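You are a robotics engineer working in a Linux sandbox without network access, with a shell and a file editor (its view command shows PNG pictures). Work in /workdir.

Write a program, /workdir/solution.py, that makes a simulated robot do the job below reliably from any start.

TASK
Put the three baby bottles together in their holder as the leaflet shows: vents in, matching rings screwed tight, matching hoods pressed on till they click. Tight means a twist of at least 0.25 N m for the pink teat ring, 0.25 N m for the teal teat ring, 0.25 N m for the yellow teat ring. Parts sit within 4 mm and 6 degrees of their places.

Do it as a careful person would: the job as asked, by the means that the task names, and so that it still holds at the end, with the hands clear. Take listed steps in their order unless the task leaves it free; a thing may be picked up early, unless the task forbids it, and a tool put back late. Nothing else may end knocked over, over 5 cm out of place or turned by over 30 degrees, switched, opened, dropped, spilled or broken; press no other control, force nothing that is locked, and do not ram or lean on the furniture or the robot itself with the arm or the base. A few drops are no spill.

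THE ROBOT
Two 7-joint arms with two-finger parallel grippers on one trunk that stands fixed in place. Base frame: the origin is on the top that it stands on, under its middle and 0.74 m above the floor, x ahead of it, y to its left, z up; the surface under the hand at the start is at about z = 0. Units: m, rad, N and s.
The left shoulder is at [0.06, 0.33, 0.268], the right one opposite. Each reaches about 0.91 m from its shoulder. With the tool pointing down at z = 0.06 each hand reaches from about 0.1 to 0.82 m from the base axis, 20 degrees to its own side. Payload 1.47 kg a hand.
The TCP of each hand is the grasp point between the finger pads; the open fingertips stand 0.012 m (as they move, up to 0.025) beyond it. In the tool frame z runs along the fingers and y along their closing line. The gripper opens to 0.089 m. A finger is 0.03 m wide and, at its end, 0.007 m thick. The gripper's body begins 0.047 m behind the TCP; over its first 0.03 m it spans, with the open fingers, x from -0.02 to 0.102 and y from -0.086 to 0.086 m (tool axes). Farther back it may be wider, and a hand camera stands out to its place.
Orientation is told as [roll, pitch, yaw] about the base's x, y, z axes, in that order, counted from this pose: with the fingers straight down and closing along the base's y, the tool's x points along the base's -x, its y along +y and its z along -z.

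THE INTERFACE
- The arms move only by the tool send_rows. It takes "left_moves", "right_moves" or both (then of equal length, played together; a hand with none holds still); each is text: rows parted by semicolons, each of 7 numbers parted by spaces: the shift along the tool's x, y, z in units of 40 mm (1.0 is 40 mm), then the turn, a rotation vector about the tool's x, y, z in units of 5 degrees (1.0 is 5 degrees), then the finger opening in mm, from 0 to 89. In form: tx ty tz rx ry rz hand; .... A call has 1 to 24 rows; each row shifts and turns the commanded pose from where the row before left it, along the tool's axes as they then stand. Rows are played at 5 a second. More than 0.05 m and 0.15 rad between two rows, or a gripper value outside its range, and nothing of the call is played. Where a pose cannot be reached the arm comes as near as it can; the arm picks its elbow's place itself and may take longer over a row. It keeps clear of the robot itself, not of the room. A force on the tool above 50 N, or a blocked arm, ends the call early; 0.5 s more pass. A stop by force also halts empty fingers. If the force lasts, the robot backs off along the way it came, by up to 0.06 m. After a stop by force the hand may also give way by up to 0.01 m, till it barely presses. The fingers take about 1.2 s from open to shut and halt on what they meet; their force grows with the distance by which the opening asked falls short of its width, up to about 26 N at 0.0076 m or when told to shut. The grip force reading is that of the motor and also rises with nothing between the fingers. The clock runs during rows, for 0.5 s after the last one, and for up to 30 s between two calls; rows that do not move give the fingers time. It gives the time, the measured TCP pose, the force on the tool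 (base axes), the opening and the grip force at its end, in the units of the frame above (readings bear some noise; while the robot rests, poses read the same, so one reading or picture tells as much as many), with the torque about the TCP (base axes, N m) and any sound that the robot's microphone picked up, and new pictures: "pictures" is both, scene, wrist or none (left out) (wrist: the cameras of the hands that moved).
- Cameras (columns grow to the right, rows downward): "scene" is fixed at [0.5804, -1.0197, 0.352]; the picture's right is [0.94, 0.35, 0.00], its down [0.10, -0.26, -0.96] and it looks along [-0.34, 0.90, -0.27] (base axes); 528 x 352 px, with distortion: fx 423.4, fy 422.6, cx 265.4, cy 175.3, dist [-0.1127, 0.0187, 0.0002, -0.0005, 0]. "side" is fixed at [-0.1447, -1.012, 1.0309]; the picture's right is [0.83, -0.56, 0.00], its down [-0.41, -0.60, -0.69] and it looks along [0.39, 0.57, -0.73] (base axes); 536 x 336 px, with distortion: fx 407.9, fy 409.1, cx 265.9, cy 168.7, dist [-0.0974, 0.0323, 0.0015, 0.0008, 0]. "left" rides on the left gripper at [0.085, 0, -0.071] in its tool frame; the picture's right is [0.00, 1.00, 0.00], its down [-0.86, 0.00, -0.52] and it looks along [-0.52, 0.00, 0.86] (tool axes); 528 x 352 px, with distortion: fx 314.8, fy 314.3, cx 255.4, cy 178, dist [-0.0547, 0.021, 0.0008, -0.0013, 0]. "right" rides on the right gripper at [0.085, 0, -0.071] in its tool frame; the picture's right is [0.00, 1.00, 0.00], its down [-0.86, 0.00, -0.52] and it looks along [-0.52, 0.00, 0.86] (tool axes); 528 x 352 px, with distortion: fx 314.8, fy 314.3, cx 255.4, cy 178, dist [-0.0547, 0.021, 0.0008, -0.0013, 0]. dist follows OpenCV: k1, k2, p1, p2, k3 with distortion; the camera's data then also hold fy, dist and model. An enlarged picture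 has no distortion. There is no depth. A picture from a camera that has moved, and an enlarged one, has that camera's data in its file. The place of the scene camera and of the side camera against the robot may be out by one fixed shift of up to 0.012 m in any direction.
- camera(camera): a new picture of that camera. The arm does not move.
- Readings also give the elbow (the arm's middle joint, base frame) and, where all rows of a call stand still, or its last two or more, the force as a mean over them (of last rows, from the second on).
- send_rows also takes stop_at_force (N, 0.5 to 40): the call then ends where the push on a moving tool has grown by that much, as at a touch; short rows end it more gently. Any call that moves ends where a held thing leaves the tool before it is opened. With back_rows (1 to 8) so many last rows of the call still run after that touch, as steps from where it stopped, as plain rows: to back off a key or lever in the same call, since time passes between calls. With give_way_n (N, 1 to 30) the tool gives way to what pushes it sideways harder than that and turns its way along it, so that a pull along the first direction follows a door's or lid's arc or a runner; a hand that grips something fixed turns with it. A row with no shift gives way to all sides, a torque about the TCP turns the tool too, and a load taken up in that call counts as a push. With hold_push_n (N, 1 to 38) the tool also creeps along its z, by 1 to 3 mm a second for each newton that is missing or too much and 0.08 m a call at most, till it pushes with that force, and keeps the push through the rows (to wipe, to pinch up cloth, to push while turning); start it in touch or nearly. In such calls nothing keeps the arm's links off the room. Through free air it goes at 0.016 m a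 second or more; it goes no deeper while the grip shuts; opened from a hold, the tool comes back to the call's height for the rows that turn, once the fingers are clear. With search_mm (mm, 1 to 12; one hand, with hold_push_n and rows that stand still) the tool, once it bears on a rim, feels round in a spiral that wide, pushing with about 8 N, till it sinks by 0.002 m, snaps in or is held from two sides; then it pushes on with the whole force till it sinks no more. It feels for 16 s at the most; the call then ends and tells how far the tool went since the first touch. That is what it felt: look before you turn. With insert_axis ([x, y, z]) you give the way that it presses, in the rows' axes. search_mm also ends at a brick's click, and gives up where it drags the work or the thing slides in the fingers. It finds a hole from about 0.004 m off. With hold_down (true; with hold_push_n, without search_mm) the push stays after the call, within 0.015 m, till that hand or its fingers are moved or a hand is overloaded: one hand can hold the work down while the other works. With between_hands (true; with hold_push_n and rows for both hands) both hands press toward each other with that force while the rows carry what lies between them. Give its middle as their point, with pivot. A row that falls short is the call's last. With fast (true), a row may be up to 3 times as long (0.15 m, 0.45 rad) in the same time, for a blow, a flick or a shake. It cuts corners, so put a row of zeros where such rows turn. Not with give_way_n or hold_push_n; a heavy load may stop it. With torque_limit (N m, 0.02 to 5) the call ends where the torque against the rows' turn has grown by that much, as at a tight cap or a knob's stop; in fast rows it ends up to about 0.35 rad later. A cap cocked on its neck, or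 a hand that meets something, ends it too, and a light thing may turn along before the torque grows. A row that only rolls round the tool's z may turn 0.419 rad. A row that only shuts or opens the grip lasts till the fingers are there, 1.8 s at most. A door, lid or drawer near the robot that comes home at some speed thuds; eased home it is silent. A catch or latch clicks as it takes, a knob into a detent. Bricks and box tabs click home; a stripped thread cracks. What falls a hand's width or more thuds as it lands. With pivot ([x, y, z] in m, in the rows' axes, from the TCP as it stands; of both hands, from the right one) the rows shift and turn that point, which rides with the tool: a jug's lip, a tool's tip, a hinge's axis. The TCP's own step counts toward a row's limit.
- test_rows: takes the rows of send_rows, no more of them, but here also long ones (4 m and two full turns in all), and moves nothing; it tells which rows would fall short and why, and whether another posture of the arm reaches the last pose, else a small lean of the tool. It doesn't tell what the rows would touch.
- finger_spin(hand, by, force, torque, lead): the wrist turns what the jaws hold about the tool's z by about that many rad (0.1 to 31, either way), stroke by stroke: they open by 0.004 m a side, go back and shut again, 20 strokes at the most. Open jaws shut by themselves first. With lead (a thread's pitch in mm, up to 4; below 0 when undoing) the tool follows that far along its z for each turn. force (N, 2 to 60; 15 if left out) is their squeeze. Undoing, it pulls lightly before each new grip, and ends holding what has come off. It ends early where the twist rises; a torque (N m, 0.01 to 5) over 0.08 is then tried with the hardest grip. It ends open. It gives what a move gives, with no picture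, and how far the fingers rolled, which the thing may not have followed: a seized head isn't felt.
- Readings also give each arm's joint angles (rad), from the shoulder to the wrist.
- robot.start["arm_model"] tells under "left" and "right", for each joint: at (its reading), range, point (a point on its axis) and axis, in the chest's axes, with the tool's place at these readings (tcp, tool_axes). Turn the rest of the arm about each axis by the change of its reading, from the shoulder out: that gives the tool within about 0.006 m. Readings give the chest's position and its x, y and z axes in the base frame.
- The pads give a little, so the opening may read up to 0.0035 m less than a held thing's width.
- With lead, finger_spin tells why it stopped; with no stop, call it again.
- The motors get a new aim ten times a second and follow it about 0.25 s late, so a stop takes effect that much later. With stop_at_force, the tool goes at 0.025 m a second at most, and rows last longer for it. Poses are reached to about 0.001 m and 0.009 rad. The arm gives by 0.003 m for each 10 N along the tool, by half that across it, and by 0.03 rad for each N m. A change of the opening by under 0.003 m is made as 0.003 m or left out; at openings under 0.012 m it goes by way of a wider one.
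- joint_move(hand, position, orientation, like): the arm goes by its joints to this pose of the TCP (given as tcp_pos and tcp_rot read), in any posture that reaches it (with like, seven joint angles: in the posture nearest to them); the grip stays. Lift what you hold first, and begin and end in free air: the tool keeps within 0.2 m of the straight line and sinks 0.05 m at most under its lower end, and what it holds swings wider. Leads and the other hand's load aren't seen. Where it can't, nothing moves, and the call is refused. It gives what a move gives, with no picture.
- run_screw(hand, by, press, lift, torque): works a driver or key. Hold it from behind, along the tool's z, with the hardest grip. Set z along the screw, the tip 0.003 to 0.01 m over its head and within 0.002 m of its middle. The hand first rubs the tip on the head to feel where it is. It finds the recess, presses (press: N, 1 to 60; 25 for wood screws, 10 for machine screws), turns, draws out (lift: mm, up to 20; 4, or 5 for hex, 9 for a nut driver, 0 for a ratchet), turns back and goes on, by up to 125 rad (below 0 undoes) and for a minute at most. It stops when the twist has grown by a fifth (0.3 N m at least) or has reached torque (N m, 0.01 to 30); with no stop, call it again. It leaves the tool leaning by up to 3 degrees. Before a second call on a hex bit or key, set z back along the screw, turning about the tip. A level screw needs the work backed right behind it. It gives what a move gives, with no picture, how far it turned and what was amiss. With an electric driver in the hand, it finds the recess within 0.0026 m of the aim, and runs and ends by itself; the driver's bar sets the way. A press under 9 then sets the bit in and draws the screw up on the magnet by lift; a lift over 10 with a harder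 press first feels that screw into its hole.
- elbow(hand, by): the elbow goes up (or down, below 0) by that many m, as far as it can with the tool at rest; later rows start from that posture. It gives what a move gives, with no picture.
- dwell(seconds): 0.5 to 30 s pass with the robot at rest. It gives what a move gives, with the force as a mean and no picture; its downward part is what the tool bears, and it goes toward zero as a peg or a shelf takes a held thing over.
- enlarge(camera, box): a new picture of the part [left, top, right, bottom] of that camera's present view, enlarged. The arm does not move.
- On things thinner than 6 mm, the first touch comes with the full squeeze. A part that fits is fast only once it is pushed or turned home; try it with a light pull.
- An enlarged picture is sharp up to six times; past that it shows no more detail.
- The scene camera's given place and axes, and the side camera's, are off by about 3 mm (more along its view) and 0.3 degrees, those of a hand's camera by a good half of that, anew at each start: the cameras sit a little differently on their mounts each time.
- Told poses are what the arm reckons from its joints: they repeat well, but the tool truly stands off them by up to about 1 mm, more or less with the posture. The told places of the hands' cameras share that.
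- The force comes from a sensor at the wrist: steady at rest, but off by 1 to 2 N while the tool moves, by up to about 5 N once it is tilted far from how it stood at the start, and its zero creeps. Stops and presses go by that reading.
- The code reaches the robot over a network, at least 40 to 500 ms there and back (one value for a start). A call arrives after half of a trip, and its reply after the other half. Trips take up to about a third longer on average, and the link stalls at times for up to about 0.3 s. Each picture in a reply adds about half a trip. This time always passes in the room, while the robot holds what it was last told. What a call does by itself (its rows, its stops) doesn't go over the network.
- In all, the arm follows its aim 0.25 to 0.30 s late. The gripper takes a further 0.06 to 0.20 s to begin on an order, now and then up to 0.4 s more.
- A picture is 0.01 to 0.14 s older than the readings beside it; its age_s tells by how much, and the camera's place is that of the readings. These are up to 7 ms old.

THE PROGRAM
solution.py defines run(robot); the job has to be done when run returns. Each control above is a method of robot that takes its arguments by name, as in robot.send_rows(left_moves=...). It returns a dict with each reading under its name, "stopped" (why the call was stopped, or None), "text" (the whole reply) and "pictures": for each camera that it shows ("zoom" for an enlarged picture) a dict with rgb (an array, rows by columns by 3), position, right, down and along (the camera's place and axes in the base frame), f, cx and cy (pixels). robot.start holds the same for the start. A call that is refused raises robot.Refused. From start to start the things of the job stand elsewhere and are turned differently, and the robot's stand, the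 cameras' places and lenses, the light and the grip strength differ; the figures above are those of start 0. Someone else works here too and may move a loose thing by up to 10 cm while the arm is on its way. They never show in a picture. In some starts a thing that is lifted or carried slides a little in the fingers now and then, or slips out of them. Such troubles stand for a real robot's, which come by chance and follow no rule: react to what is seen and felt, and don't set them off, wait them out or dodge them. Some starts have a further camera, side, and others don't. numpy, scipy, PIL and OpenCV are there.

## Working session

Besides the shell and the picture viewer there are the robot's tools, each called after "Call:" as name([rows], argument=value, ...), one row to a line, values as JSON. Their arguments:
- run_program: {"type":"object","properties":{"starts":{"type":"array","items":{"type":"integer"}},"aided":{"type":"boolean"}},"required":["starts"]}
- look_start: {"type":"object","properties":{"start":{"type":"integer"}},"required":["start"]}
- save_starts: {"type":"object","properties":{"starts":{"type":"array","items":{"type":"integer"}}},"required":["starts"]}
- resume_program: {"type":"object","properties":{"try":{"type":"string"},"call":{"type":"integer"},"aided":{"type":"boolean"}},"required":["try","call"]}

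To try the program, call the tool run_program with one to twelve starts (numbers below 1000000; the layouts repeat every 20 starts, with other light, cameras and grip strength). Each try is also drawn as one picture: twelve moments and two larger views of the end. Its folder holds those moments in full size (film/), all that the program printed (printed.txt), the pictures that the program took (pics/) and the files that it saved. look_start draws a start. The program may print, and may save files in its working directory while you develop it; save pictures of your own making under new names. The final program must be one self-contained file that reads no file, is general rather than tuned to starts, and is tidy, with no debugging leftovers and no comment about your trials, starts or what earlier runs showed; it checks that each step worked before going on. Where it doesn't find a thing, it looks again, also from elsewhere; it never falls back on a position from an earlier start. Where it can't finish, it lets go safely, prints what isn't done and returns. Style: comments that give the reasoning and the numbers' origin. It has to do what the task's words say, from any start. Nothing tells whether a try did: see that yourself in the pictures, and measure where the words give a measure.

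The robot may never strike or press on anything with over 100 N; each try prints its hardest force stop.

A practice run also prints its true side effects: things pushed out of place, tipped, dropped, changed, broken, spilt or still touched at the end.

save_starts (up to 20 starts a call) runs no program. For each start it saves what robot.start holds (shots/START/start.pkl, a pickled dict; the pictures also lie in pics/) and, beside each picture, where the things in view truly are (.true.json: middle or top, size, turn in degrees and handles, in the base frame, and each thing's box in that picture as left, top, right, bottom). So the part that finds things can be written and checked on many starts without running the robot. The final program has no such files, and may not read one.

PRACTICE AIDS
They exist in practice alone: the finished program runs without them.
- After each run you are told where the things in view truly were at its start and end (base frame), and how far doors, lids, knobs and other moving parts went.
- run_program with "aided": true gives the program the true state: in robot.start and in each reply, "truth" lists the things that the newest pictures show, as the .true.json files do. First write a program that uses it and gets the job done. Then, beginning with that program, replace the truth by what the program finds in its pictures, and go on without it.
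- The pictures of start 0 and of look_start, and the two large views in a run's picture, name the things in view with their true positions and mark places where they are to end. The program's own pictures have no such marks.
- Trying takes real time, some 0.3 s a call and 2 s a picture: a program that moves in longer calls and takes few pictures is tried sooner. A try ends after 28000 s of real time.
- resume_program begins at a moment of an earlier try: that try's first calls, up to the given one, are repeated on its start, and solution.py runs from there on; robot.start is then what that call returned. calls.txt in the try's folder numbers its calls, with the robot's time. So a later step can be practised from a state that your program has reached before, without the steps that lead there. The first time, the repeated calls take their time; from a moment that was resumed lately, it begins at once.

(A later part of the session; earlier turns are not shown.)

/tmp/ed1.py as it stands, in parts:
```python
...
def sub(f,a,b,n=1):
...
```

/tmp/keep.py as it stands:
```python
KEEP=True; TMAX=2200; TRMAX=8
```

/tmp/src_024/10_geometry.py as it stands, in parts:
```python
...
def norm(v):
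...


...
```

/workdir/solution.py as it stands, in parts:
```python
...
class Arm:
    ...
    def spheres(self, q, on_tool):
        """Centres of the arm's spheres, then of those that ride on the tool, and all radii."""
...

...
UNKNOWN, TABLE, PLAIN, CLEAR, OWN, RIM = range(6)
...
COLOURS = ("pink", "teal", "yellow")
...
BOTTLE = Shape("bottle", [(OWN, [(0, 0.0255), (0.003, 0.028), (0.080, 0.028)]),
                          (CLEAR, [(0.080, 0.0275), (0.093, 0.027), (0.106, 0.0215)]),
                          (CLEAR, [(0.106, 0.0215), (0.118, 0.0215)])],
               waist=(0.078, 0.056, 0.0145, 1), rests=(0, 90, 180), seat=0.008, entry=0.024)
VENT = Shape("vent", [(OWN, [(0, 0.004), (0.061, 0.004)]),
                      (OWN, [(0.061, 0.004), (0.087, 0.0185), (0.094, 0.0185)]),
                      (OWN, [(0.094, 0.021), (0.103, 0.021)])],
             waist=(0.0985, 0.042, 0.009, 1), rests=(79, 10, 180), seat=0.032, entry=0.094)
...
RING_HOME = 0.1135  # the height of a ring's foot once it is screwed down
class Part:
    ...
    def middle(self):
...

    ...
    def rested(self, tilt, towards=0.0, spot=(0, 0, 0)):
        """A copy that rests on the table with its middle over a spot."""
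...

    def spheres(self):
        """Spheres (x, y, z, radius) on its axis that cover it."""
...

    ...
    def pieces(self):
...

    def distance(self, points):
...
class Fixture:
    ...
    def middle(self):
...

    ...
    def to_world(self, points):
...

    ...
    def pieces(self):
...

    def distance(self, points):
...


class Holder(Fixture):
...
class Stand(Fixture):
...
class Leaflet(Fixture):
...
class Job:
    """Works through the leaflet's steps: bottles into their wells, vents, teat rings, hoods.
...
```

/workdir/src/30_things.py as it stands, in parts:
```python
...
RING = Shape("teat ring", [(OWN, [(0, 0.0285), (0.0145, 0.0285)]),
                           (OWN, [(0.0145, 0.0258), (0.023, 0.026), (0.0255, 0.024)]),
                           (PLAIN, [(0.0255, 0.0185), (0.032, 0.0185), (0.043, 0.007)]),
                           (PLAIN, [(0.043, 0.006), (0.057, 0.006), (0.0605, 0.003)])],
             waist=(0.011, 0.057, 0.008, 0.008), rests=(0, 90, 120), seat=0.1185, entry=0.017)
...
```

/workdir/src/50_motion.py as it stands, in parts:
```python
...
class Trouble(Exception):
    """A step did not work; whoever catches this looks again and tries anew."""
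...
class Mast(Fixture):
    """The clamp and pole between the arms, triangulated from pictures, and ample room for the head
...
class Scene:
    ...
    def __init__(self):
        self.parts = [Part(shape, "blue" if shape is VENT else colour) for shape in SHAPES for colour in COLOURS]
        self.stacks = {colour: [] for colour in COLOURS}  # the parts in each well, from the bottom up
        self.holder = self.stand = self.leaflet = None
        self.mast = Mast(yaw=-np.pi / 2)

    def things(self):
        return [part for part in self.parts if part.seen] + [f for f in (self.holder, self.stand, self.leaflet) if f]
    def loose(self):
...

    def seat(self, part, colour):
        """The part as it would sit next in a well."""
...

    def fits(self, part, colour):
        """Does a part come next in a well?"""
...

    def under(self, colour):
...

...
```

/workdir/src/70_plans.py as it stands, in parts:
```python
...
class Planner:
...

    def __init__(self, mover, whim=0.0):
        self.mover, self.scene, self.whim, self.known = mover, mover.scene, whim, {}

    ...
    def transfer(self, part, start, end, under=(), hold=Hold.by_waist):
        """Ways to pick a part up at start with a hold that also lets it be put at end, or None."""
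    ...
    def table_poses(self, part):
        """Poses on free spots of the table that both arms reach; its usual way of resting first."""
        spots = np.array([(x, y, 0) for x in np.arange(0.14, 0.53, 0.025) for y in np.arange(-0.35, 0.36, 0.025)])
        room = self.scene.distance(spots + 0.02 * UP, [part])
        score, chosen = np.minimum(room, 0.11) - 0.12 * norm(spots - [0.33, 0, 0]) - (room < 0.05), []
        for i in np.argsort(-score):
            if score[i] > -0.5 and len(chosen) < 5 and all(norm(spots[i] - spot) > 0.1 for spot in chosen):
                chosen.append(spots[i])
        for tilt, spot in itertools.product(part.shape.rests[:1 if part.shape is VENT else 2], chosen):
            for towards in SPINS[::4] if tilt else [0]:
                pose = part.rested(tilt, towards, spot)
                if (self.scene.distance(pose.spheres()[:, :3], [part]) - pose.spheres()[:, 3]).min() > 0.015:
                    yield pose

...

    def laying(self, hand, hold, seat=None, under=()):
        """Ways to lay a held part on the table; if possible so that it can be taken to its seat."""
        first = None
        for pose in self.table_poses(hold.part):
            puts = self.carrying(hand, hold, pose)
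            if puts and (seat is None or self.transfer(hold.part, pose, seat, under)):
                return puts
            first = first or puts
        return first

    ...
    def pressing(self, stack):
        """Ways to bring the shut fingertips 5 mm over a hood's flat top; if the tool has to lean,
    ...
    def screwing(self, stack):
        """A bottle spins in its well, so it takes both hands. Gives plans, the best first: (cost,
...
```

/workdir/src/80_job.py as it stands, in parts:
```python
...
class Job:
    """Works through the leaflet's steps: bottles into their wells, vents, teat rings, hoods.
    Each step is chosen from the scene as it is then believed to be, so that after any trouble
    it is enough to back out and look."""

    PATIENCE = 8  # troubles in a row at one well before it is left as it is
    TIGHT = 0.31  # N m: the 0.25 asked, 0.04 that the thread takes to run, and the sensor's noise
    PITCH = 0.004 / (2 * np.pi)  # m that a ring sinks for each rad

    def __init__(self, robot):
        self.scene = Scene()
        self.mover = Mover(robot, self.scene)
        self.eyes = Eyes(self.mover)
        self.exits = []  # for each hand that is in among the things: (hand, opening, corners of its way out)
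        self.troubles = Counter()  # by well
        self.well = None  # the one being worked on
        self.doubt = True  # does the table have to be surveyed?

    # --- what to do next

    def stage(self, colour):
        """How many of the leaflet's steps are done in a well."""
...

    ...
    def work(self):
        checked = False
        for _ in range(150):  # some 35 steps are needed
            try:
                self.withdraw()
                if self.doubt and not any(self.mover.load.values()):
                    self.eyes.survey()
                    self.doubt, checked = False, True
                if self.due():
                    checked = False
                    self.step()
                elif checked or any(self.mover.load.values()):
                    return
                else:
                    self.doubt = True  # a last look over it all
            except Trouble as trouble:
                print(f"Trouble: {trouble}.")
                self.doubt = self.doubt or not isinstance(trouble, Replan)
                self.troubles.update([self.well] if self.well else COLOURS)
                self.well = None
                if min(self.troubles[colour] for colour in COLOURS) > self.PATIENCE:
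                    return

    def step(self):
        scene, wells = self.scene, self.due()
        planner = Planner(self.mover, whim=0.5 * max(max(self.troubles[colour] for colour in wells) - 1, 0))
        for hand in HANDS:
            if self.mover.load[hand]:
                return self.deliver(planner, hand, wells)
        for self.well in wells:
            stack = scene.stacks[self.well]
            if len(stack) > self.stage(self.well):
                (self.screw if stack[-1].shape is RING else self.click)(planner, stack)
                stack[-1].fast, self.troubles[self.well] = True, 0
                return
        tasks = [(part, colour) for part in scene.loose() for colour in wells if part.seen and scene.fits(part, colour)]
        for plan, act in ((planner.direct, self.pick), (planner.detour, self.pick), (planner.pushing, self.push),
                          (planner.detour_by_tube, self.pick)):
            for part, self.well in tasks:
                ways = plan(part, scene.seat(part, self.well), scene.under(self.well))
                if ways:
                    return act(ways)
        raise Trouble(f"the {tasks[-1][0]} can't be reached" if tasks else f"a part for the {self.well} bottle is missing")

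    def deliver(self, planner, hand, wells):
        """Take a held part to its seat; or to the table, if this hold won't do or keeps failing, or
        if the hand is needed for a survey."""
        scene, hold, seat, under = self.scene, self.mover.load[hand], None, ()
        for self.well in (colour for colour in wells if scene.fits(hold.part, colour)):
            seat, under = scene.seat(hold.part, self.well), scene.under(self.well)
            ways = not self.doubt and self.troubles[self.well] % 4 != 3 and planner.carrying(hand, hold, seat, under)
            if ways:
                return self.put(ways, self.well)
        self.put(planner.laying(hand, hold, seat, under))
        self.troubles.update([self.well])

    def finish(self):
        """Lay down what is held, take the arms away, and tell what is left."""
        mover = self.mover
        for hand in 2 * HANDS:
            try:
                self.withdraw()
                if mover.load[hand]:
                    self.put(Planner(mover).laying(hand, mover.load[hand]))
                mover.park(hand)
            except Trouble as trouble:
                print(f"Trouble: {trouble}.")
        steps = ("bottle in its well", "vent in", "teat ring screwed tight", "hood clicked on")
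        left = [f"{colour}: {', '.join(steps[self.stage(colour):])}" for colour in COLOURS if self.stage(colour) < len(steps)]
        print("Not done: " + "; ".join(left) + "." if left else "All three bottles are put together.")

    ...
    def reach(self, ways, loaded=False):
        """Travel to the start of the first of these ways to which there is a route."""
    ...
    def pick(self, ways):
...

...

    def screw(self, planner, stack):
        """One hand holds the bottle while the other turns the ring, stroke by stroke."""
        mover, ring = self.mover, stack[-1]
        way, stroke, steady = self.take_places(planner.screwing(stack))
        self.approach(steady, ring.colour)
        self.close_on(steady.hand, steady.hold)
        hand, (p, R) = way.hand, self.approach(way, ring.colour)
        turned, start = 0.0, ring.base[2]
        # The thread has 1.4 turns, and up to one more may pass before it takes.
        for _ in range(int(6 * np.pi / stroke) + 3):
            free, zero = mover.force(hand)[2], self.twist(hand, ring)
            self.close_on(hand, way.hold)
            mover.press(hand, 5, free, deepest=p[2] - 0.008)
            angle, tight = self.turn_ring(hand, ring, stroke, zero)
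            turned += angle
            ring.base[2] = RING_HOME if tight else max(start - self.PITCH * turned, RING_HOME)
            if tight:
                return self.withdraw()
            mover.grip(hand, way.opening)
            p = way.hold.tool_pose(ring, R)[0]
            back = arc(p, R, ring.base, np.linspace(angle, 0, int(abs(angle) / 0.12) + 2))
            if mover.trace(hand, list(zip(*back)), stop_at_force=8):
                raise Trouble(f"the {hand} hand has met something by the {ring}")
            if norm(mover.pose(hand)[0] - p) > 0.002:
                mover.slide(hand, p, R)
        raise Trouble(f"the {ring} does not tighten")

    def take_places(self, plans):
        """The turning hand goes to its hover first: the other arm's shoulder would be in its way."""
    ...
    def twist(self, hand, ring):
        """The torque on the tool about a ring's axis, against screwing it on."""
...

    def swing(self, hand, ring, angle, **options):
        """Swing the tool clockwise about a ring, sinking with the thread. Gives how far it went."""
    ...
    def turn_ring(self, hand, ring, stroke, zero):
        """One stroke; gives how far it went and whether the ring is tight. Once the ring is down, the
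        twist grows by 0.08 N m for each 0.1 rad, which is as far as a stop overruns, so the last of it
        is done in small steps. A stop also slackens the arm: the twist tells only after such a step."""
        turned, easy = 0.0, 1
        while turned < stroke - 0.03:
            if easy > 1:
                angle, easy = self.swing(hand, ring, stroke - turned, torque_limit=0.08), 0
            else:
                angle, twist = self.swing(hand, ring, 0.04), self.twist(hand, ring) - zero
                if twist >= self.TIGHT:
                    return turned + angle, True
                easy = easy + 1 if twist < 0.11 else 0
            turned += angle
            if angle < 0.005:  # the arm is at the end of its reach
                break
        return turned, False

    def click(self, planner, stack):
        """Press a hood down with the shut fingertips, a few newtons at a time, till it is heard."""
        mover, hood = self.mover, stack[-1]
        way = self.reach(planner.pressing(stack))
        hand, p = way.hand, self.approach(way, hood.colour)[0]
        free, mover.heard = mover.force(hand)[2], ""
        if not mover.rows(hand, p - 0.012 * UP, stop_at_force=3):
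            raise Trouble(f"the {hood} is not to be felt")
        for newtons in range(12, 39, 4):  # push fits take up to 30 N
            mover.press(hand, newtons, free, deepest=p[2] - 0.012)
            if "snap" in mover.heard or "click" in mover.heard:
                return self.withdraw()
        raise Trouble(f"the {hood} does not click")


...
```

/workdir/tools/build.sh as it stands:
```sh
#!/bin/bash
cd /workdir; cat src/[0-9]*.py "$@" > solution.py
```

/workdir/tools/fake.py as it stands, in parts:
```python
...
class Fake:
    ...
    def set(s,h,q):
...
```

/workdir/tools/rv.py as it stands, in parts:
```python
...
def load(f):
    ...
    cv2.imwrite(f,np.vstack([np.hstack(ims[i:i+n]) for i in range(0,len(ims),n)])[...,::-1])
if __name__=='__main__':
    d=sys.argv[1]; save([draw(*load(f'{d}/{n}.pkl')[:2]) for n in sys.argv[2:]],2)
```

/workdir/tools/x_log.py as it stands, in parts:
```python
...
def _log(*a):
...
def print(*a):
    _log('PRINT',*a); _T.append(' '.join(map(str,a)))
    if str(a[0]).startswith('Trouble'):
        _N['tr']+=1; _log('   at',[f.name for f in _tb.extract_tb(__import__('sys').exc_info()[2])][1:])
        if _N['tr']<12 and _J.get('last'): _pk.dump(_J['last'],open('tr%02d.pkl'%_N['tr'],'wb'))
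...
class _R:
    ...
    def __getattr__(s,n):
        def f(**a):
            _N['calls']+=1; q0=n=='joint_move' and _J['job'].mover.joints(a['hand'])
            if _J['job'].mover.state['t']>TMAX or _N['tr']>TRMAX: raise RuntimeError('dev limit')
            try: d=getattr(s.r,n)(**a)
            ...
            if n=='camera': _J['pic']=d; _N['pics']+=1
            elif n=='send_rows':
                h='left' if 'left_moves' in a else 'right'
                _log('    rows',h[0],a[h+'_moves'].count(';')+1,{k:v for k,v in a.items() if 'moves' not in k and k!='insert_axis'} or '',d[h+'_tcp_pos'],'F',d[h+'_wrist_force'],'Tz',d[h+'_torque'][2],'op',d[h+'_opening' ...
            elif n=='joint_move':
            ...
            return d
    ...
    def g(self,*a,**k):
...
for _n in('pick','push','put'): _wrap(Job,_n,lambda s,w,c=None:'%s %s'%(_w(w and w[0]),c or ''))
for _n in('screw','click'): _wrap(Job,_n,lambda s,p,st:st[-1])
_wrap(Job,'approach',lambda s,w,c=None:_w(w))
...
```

```bash
cd /workdir && python - <<'EOF'
import sys; sys.path.insert(0,'/tmp')
from ed1 import sub
sub('50_motion.py','''        self.mast = Mast(yaw=-np.pi / 2)
''','''        self.mast = Mast(yaw=-np.pi / 2)
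        self.crowded = []  # points round which the hands have lacked room
''')
sub('70_plans.py','''        for i in np.argsort(-score):
''','''        for point in self.scene.crowded:
            score -= 0.2 * (norm((spots - point)[:, :2]) < self.CROWD)
        for i in np.argsort(-score):
''')
sub('70_plans.py','''    def __init__(self, mover, whim=0.0):
''','''    CROWD = 0.2  # m: how far from its work a leaning hand can meet a loose part

    def __init__(self, mover, whim=0.0):
''')
sub('70_plans.py','''    def laying(self, hand''','''    def clearing(self, work):
        """Ways to pick up the nearest loose part that may keep the hands from their work on another."""
        self.scene.crowded = [work.middle] + self.scene.crowded[:1]
        apart = {part: norm((part.middle - work.middle)[:2]) for part in self.scene.loose() if part.seen and part is not work}
        for part in sorted((part for part in apart if apart[part] < self.CROWD), key=apart.get):
            for pose in itertools.islice(self.table_poses(part), 12):
                picks = self.transfer(part, part, pose)
                if picks:
                    return picks

    def laying(self, hand''')
s=open('/workdir/src/80_job.py').read()
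a=s.index('        for self.well in wells:\n            stack = scene.stacks'); b=s.index('    def deliver(')
s=s[:a]+'''        for self.well in wells:
            stack = scene.stacks[self.well]
            if len(stack) > self.stage(self.well):
                plan, act = (planner.screwing, self.screw) if stack[-1].shape is RING else (planner.pressing, self.click)
                ways = plan(stack)
                if not ways:
                    return self.make_room(planner, stack[-1])
                act(ways, stack[-1])
                stack[-1].fast, self.troubles[self.well] = True, 0
                return
        tasks = [(part, colour) for part in scene.loose() for colour in wells if part.seen and scene.fits(part, colour)]
        if not tasks:
            raise Trouble(f"a part for the {self.well} bottle is missing")
        for plan, act in ((planner.direct, self.pick), (planner.detour, self.pick), (planner.pushing, self.push),
                          (planner.detour_by_tube, self.pick)):
            for part, self.well in tasks:
                ways = plan(part, scene.seat(part, self.well), scene.under(self.well))
                if ways:
                    return act(ways)
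        self.make_room(planner, tasks[-1][0])

    def make_room(self, planner, work):
        ways = planner.clearing(work)
        if not ways:
            raise Trouble(f"the {work} can't be reached")
        self.pick(ways)

'''+s[b:]
open('/workdir/src/80_job.py','w').write(s)
sub('80_job.py','''    def screw(self, planner, stack):''','''    def screw(self, plans, ring):''')
sub('80_job.py','''        mover, ring = self.mover, stack[-1]
        way, stroke, steady = self.take_places(planner.screwing(stack))''','''        mover = self.mover
        way, stroke, steady = self.take_places(plans)''')
sub('80_job.py','''    def click(self, planner, stack):''','''    def click(self, ways, hood):''')
sub('80_job.py','''        mover, hood = self.mover, stack[-1]
        way = self.reach(planner.pressing(stack))''','''        mover, way = self.mover, self.reach(ways)''')
sub('80_job.py','''    TIGHT = 0.31  # N m: the 0.25 asked, 0.04 that the thread takes to run, and the sensor's noise
''','''    TIGHT = 0.35  # N m: the 0.25 asked, 0.05 that the thread takes to run, and 0.05 for the sensor's error
''')
sub('80_job.py','''        turned, easy = 0.0, 1
''','''        turned, easy, firm = 0.0, 1, 0
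''')
sub('80_job.py','''                angle, twist = self.swing(hand, ring, 0.04), self.twist(hand, ring) - zero
                if twist >= self.TIGHT:
                    return turned + angle, True
                easy = easy + 1 if twist < 0.11 else 0
''','''                angle, twist = self.swing(hand, ring, 0.035), self.twist(hand, ring) - zero
                easy, firm = easy + 1 if twist < 0.11 else 0, firm + (twist > self.TIGHT - 0.06)
                if twist >= self.TIGHT or firm > 6:  # over many readings, the sensor's error evens out
                    return turned + angle, True
''')
sub('80_job.py','''            except Trouble as trouble:
                print(f"Trouble: {trouble}.")
                self.doubt''','''            except self.mishaps as trouble:
                print(f"Trouble: {trouble}.")
                self.doubt''')
sub('80_job.py','''            except Trouble as trouble:
                print(f"Trouble: {trouble}.")
        steps''','''            except self.mishaps as trouble:
                print(f"Trouble: {trouble}.")
        steps''')
sub('80_job.py','''        self.doubt = True  # does the table have to be surveyed?
''','''        self.doubt = True  # does the table have to be surveyed?
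        # A refused call, or a picture on which the geometry breaks down, is met like any other trouble.
        self.mishaps = Trouble, robot.Refused, ValueError, IndexError, cv2.error
''')
s=open('/workdir/tools/x_log.py').read()
s=s.replace("lambda s,p,st:st[-1])","lambda s,p,st:st)\n_wrap(Job,'make_room',lambda s,p,w:w)").replace("_log('   at',[f.name for f in","_log('   at',__import__('sys').exc_info()[0].__name__,[f.name for f in")
open('/workdir/tools/x_log.py','w').write(s)
EOF
tools/build.sh; python - <<'EOF'
import json,glob,numpy as np
rows={}
for s in range(20):
    T={}
    for f in glob.glob(f'/workdir/shots/{s}/pics/*.true.json'):
        d=json.load(open(f)); d=d if isinstance(d,list) else d.get('things',d)
        for t in d: T[t['name'],tuple(t['centre'] if 'centre' in t else t['middle'])]=t
    L=list(T.values())
    for t in L: rows.setdefault(t['name'].replace('pink ','').replace('teal ','').replace('yellow ',''),[]).append(t['centre']+[t['yaw']])
    P=np.array([t['centre'][:2] for t in L if 'ring' in t['name'] or 'hood' in t['name'] or t['name'].endswith('bottle')]); D=np.linalg.norm(P[:,None]-P,axis=2)+np.eye(len(P))
    h=[t for t in L if t['name']=='bottle holder'][0]
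    print(s,len(L),'holder',h['centre'][:2],h['yaw'],'min gap %.3f'%D.min(),end=' | ' if s%2==0 else '\n')
for k,v in rows.items(): print(k,np.min(v,0),np.max(v,0))
EOF
```

```text
0 15 holder [0.313, -0.167] -88.0 min gap 0.096 | 1 15 holder [0.306, -0.09] -97.0 min gap 0.116
2 15 holder [0.381, -0.191] -22.0 min gap 0.097 | 3 15 holder [0.315, -0.122] 91.0 min gap 0.119
4 15 holder [0.241, -0.053] 166.0 min gap 0.096 | 5 15 holder [0.243, -0.146] -89.0 min gap 0.106
6 15 holder [0.326, -0.152] -95.0 min gap 0.130 | 7 15 holder [0.289, 0.147] -174.0 min gap 0.141
8 15 holder [0.311, -0.128] -90.0 min gap 0.121 | 9 15 holder [0.333, -0.123] -86.0 min gap 0.106
10 15 holder [0.307, -0.135] -92.0 min gap 0.083 | 11 15 holder [0.244, 0.009] -22.0 min gap 0.109
12 15 holder [0.235, -0.058] 158.0 min gap 0.116 | 13 15 holder [0.306, -0.123] -87.0 min gap 0.100
14 15 holder [0.332, 0.096] -89.0 min gap 0.106 | 15 15 holder [0.134, -0.037] 84.0 min gap 0.107
16 15 holder [0.29, -0.171] 96.0 min gap 0.110 | 17 15 holder [0.341, -0.014] 99.0 min gap 0.115
18 15 holder [0.209, -0.065] 55.0 min gap 0.125 | 19 15 holder [0.321, -0.133] -88.0 min gap 0.107
bottle holder [ 1.34e-01 -1.91e-01  1.60e-02 -1.74e+02] [3.81e-01 1.47e-01 1.60e-02 1.66e+02]
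bottle [ 3.10e-02 -1.88e-01  5.90e-02 -1.80e+02] [4.83e-01 5.44e-01 5.90e-02 1.76e+02]
vent tube [ 1.18e-01 -1.63e-01  1.30e-02 -1.77e+02] [5.55e-01 5.63e-01 5.70e-02 1.58e+02]
teat ring [ 7.60e-02 -5.68e-01  3.10e-02 -1.77e+02] [5.78e-01 4.00e-03 3.10e-02 1.75e+02]
bottle hood [ 7.10e-02 -5.78e-01  2.60e-02 -1.42e+02] [5.42e-01 5.20e-02 2.60e-02 1.77e+02]
vent stand [ 3.14e-01  1.08e-01  5.20e-02 -1.07e+02] [ 4.64e-01  3.96e-01  5.20e-02 -8.20e+01]
leaflet [  0.563  -0.233   0.133 -96.   ] [  0.692   0.131   0.133 -84.   ]
```

```bash
cd /workdir && cat > tools/pl.py <<'EOF'
"offline test of Job.step on random layouts (kinematics only): pl.py first last [drop probability]"
import sys,time,shutil,importlib,os; sys.path.insert(0,'/workdir/tools'); sys.path.insert(0,'/tmp')
import plain as S
from plain import *
from fake import Fake
class F(Fake):
    def send_rows(s,**a):
        h='left' if 'left_moves' in a else 'right'; s.st=dict(s.st); s.st[h+'_opening']=float(a[h+'_moves'].split()[-1])/1e3; return s.st
def free(sc,part,gap):
    sp=part.spheres(); feet=np.array([[.06,.33,0],[.06,-.33,0]])
    return (sc.distance(sp[:,:3],[part])-sp[:,3]).min()>gap and (norm((sp[:,None,:3]-feet)[...,:2])-sp[:,3:]).min()>.075+gap
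def layout(sc,g):
    sc.leaflet=Leaflet((g.uniform(.56,.70),g.uniform(-.24,.14)),np.radians(g.uniform(-96,-84)))
    while 1:
        sc.holder=sc.stand=None
        h=Holder((g.uniform(.13,.39),g.uniform(-.2,.15)),np.radians(g.choice([90,-90])+g.normal()*6 if g.random()<.5 else g.uniform(-180,180)))
        st=Stand((g.uniform(.31,.47),g.uniform(.1,.4)),np.radians(g.uniform(-107,-82)))
        P=np.vstack([p for _,p in h.pieces()]+[h.to_world([[x,y,.01] for x in(-.06,0,.06) for y in(-.04,.04)])])
        if sc.distance(P).min()>.04 and st.distance(P).min()>.04 and sc.distance(np.vstack([p for _,p in st.pieces()])).min()>.03 and norm((P[:,None]-[[.06,.33,0],[.06,-.33,0]])[...,:2]).min()>.12: break
    sc.holder,sc.stand=h,st; h.order=list(COLOURS)
    for p in sc.parts:
        box={BOTTLE:(.03,.49,-.19,.55),VENT:(.11,.56,-.17,.57)}.get(p.shape,(.07,.58,-.58,.05))
        while 1:
            c=p.rested(p.shape.rests[0],g.uniform(0,7),np.array([g.uniform(*box[:2]),g.uniform(*box[2:]),0]))
            if free(sc,c,.025): p.put(c); break
class J(Job):
    def go(s,h,q,op): s.mover.robot.set(h,q); s.mover.robot.st[h+'_opening']=s.mover.asked[h]=op; s.mover.state=s.mover.robot.st; s.mover.aim[h]=s.mover.pose(h)
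    def note(s,k,w): s.o.append('%s%s%d/%.1f'%(k,w.hand[0].upper(),round(np.degrees(w.hold.lean)),w.cost))
    def pick(s,ways):
        w=s.reach(ways); s.note(w.hold.shape.name[0]+':',w); s.go(w.hand,w.q_lifted,w.hold.width); part=w.hold.part; part.seen=False
        if s.g.random()<s.drop:
            for _ in range(999):
                c=part.rested(s.g.choice([r for r in part.shape.rests if not(part.shape is VENT and r<.5)]),s.g.uniform(0,7),(part.middle+(s.scene.holder.base-part.middle)*s.g.random()+s.g.normal(size=3)*.07)*[1,1,0])
                if free(s.scene,c,-.001) and c.middle[0]>-.05: part.put(c); s.o.append('DROP%d%s'%(np.degrees(c.tilt),c.middle[:2].round(2))); s.troubles.update([s.well]); return
        s.mover.load[w.hand]=w.hold
    def push(s,ways):
        w=s.reach(ways); s.note('PUSH',w); s.go(w.hand,w.q_lifted,w.opening); w.hold.part.base=w.hold.part.base+w.lift[-1]*[1,1,0]; s.troubles.update([s.well])
    def put(s,ways,colour=None):
        w=s.reach(ways,True); s.note('>' if colour else '>TABLE',w); s.mover.load[w.hand]=None; s.go(w.hand,w.q[-1],w.opening); p=w.hold.part
        p.put(s.scene.seat(p,colour) if colour else w.part)
        if colour: s.scene.stacks[colour].append(p); s.troubles[colour]=0
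    def screw(s,plans,ring):
        w,L,st=s.take_places(plans); s.o.append('S%.2f'%L); ring.base[2]=RING_HOME
    def click(s,ways,hood): s.reach(ways)
    def make_room(s,pl,w): s.o.append('ROOM(%s)'%w); Job.make_room(s,pl,w)
def make(n,drop):
    j=J(F(n%20,vars(S))); j.mover.robot.st['stopped']=None; j.g=np.random.default_rng(n); j.drop=drop; layout(j.scene,j.g); j.eyes.survey=lambda:None; j.o=[]; j.mishaps=Trouble
    S.print=lambda *a:j.o.append('!'+a[0][9:]); return j
if __name__=='__main__':
  for n in range(int(sys.argv[1]),int(sys.argv[2])):
    j=make(n,float(sys.argv[3])); t=time.process_time(); j.work(); h=j.scene.holder
    print(n,'OK' if all(j.stage(c)==4 for c in COLOURS) else 'FAIL','%ds'%(time.process_time()-t),h.base[:2].round(2),round(np.degrees(h.yaw)),' '.join(j.o),flush=True)
EOF
cp solution.py /tmp/plain.py; OMP_NUM_THREADS=1 timeout 200 python tools/pl.py 0 2 0 | cut -c1-600
(OMP_NUM_THREADS=1 nohup nice python tools/pl.py 2 60 0 > out/pl_a.txt 2>&1 &) ; (OMP_NUM_THREADS=1 nohup nice python tools/pl.py 100 150 0.15 > out/pl_b.txt 2>&1 &); tools/build.sh tools/x_log.py /tmp/keep.py; python -c "import solution"
```

```text
0 OK 23s [ 0.34 -0.2 ] -168 b:R0/0.2 >R0/0.1 b:L0/0.1 >L0/0.1 b:L0/0.1 >L0/0.1 v:L-50/0.5 >L-50/1.0 v:R-72/0.3 >R-72/1.7 v:R-50/0.7 >R-50/0.9 t:R0/0.5 >R0/0.1 S2.00 t:R0/0.1 >R0/0.1 S2.00 t:R0/0.1 >R0/0.2 S2.00 h:L0/0.1 >L0/0.1 h:L-15/0.3 >L-15/0.2 h:R0/0.1 >R0/0.2
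1 OK 29s [ 0.27 -0.08] -71 b:L0/0.1 >L0/0.1 b:L-15/0.3 >L-15/0.2 b:L0/0.1 >L0/0.1 v:L-50/0.9 >L-50/0.9 v:R-72/0.4 >R-72/1.7 v:L-40/0.7 >L-40/0.7 t:L-15/0.8 >L-15/0.1 S2.00 t:R0/0.1 >R0/0.1 S2.00 t:L-15/0.2 >L-15/0.1 S2.00 h:R0/0.1 >R0/0.1 h:L0/0.1 >L0/0.0 h:L0/0.1 >L0/0.1
```

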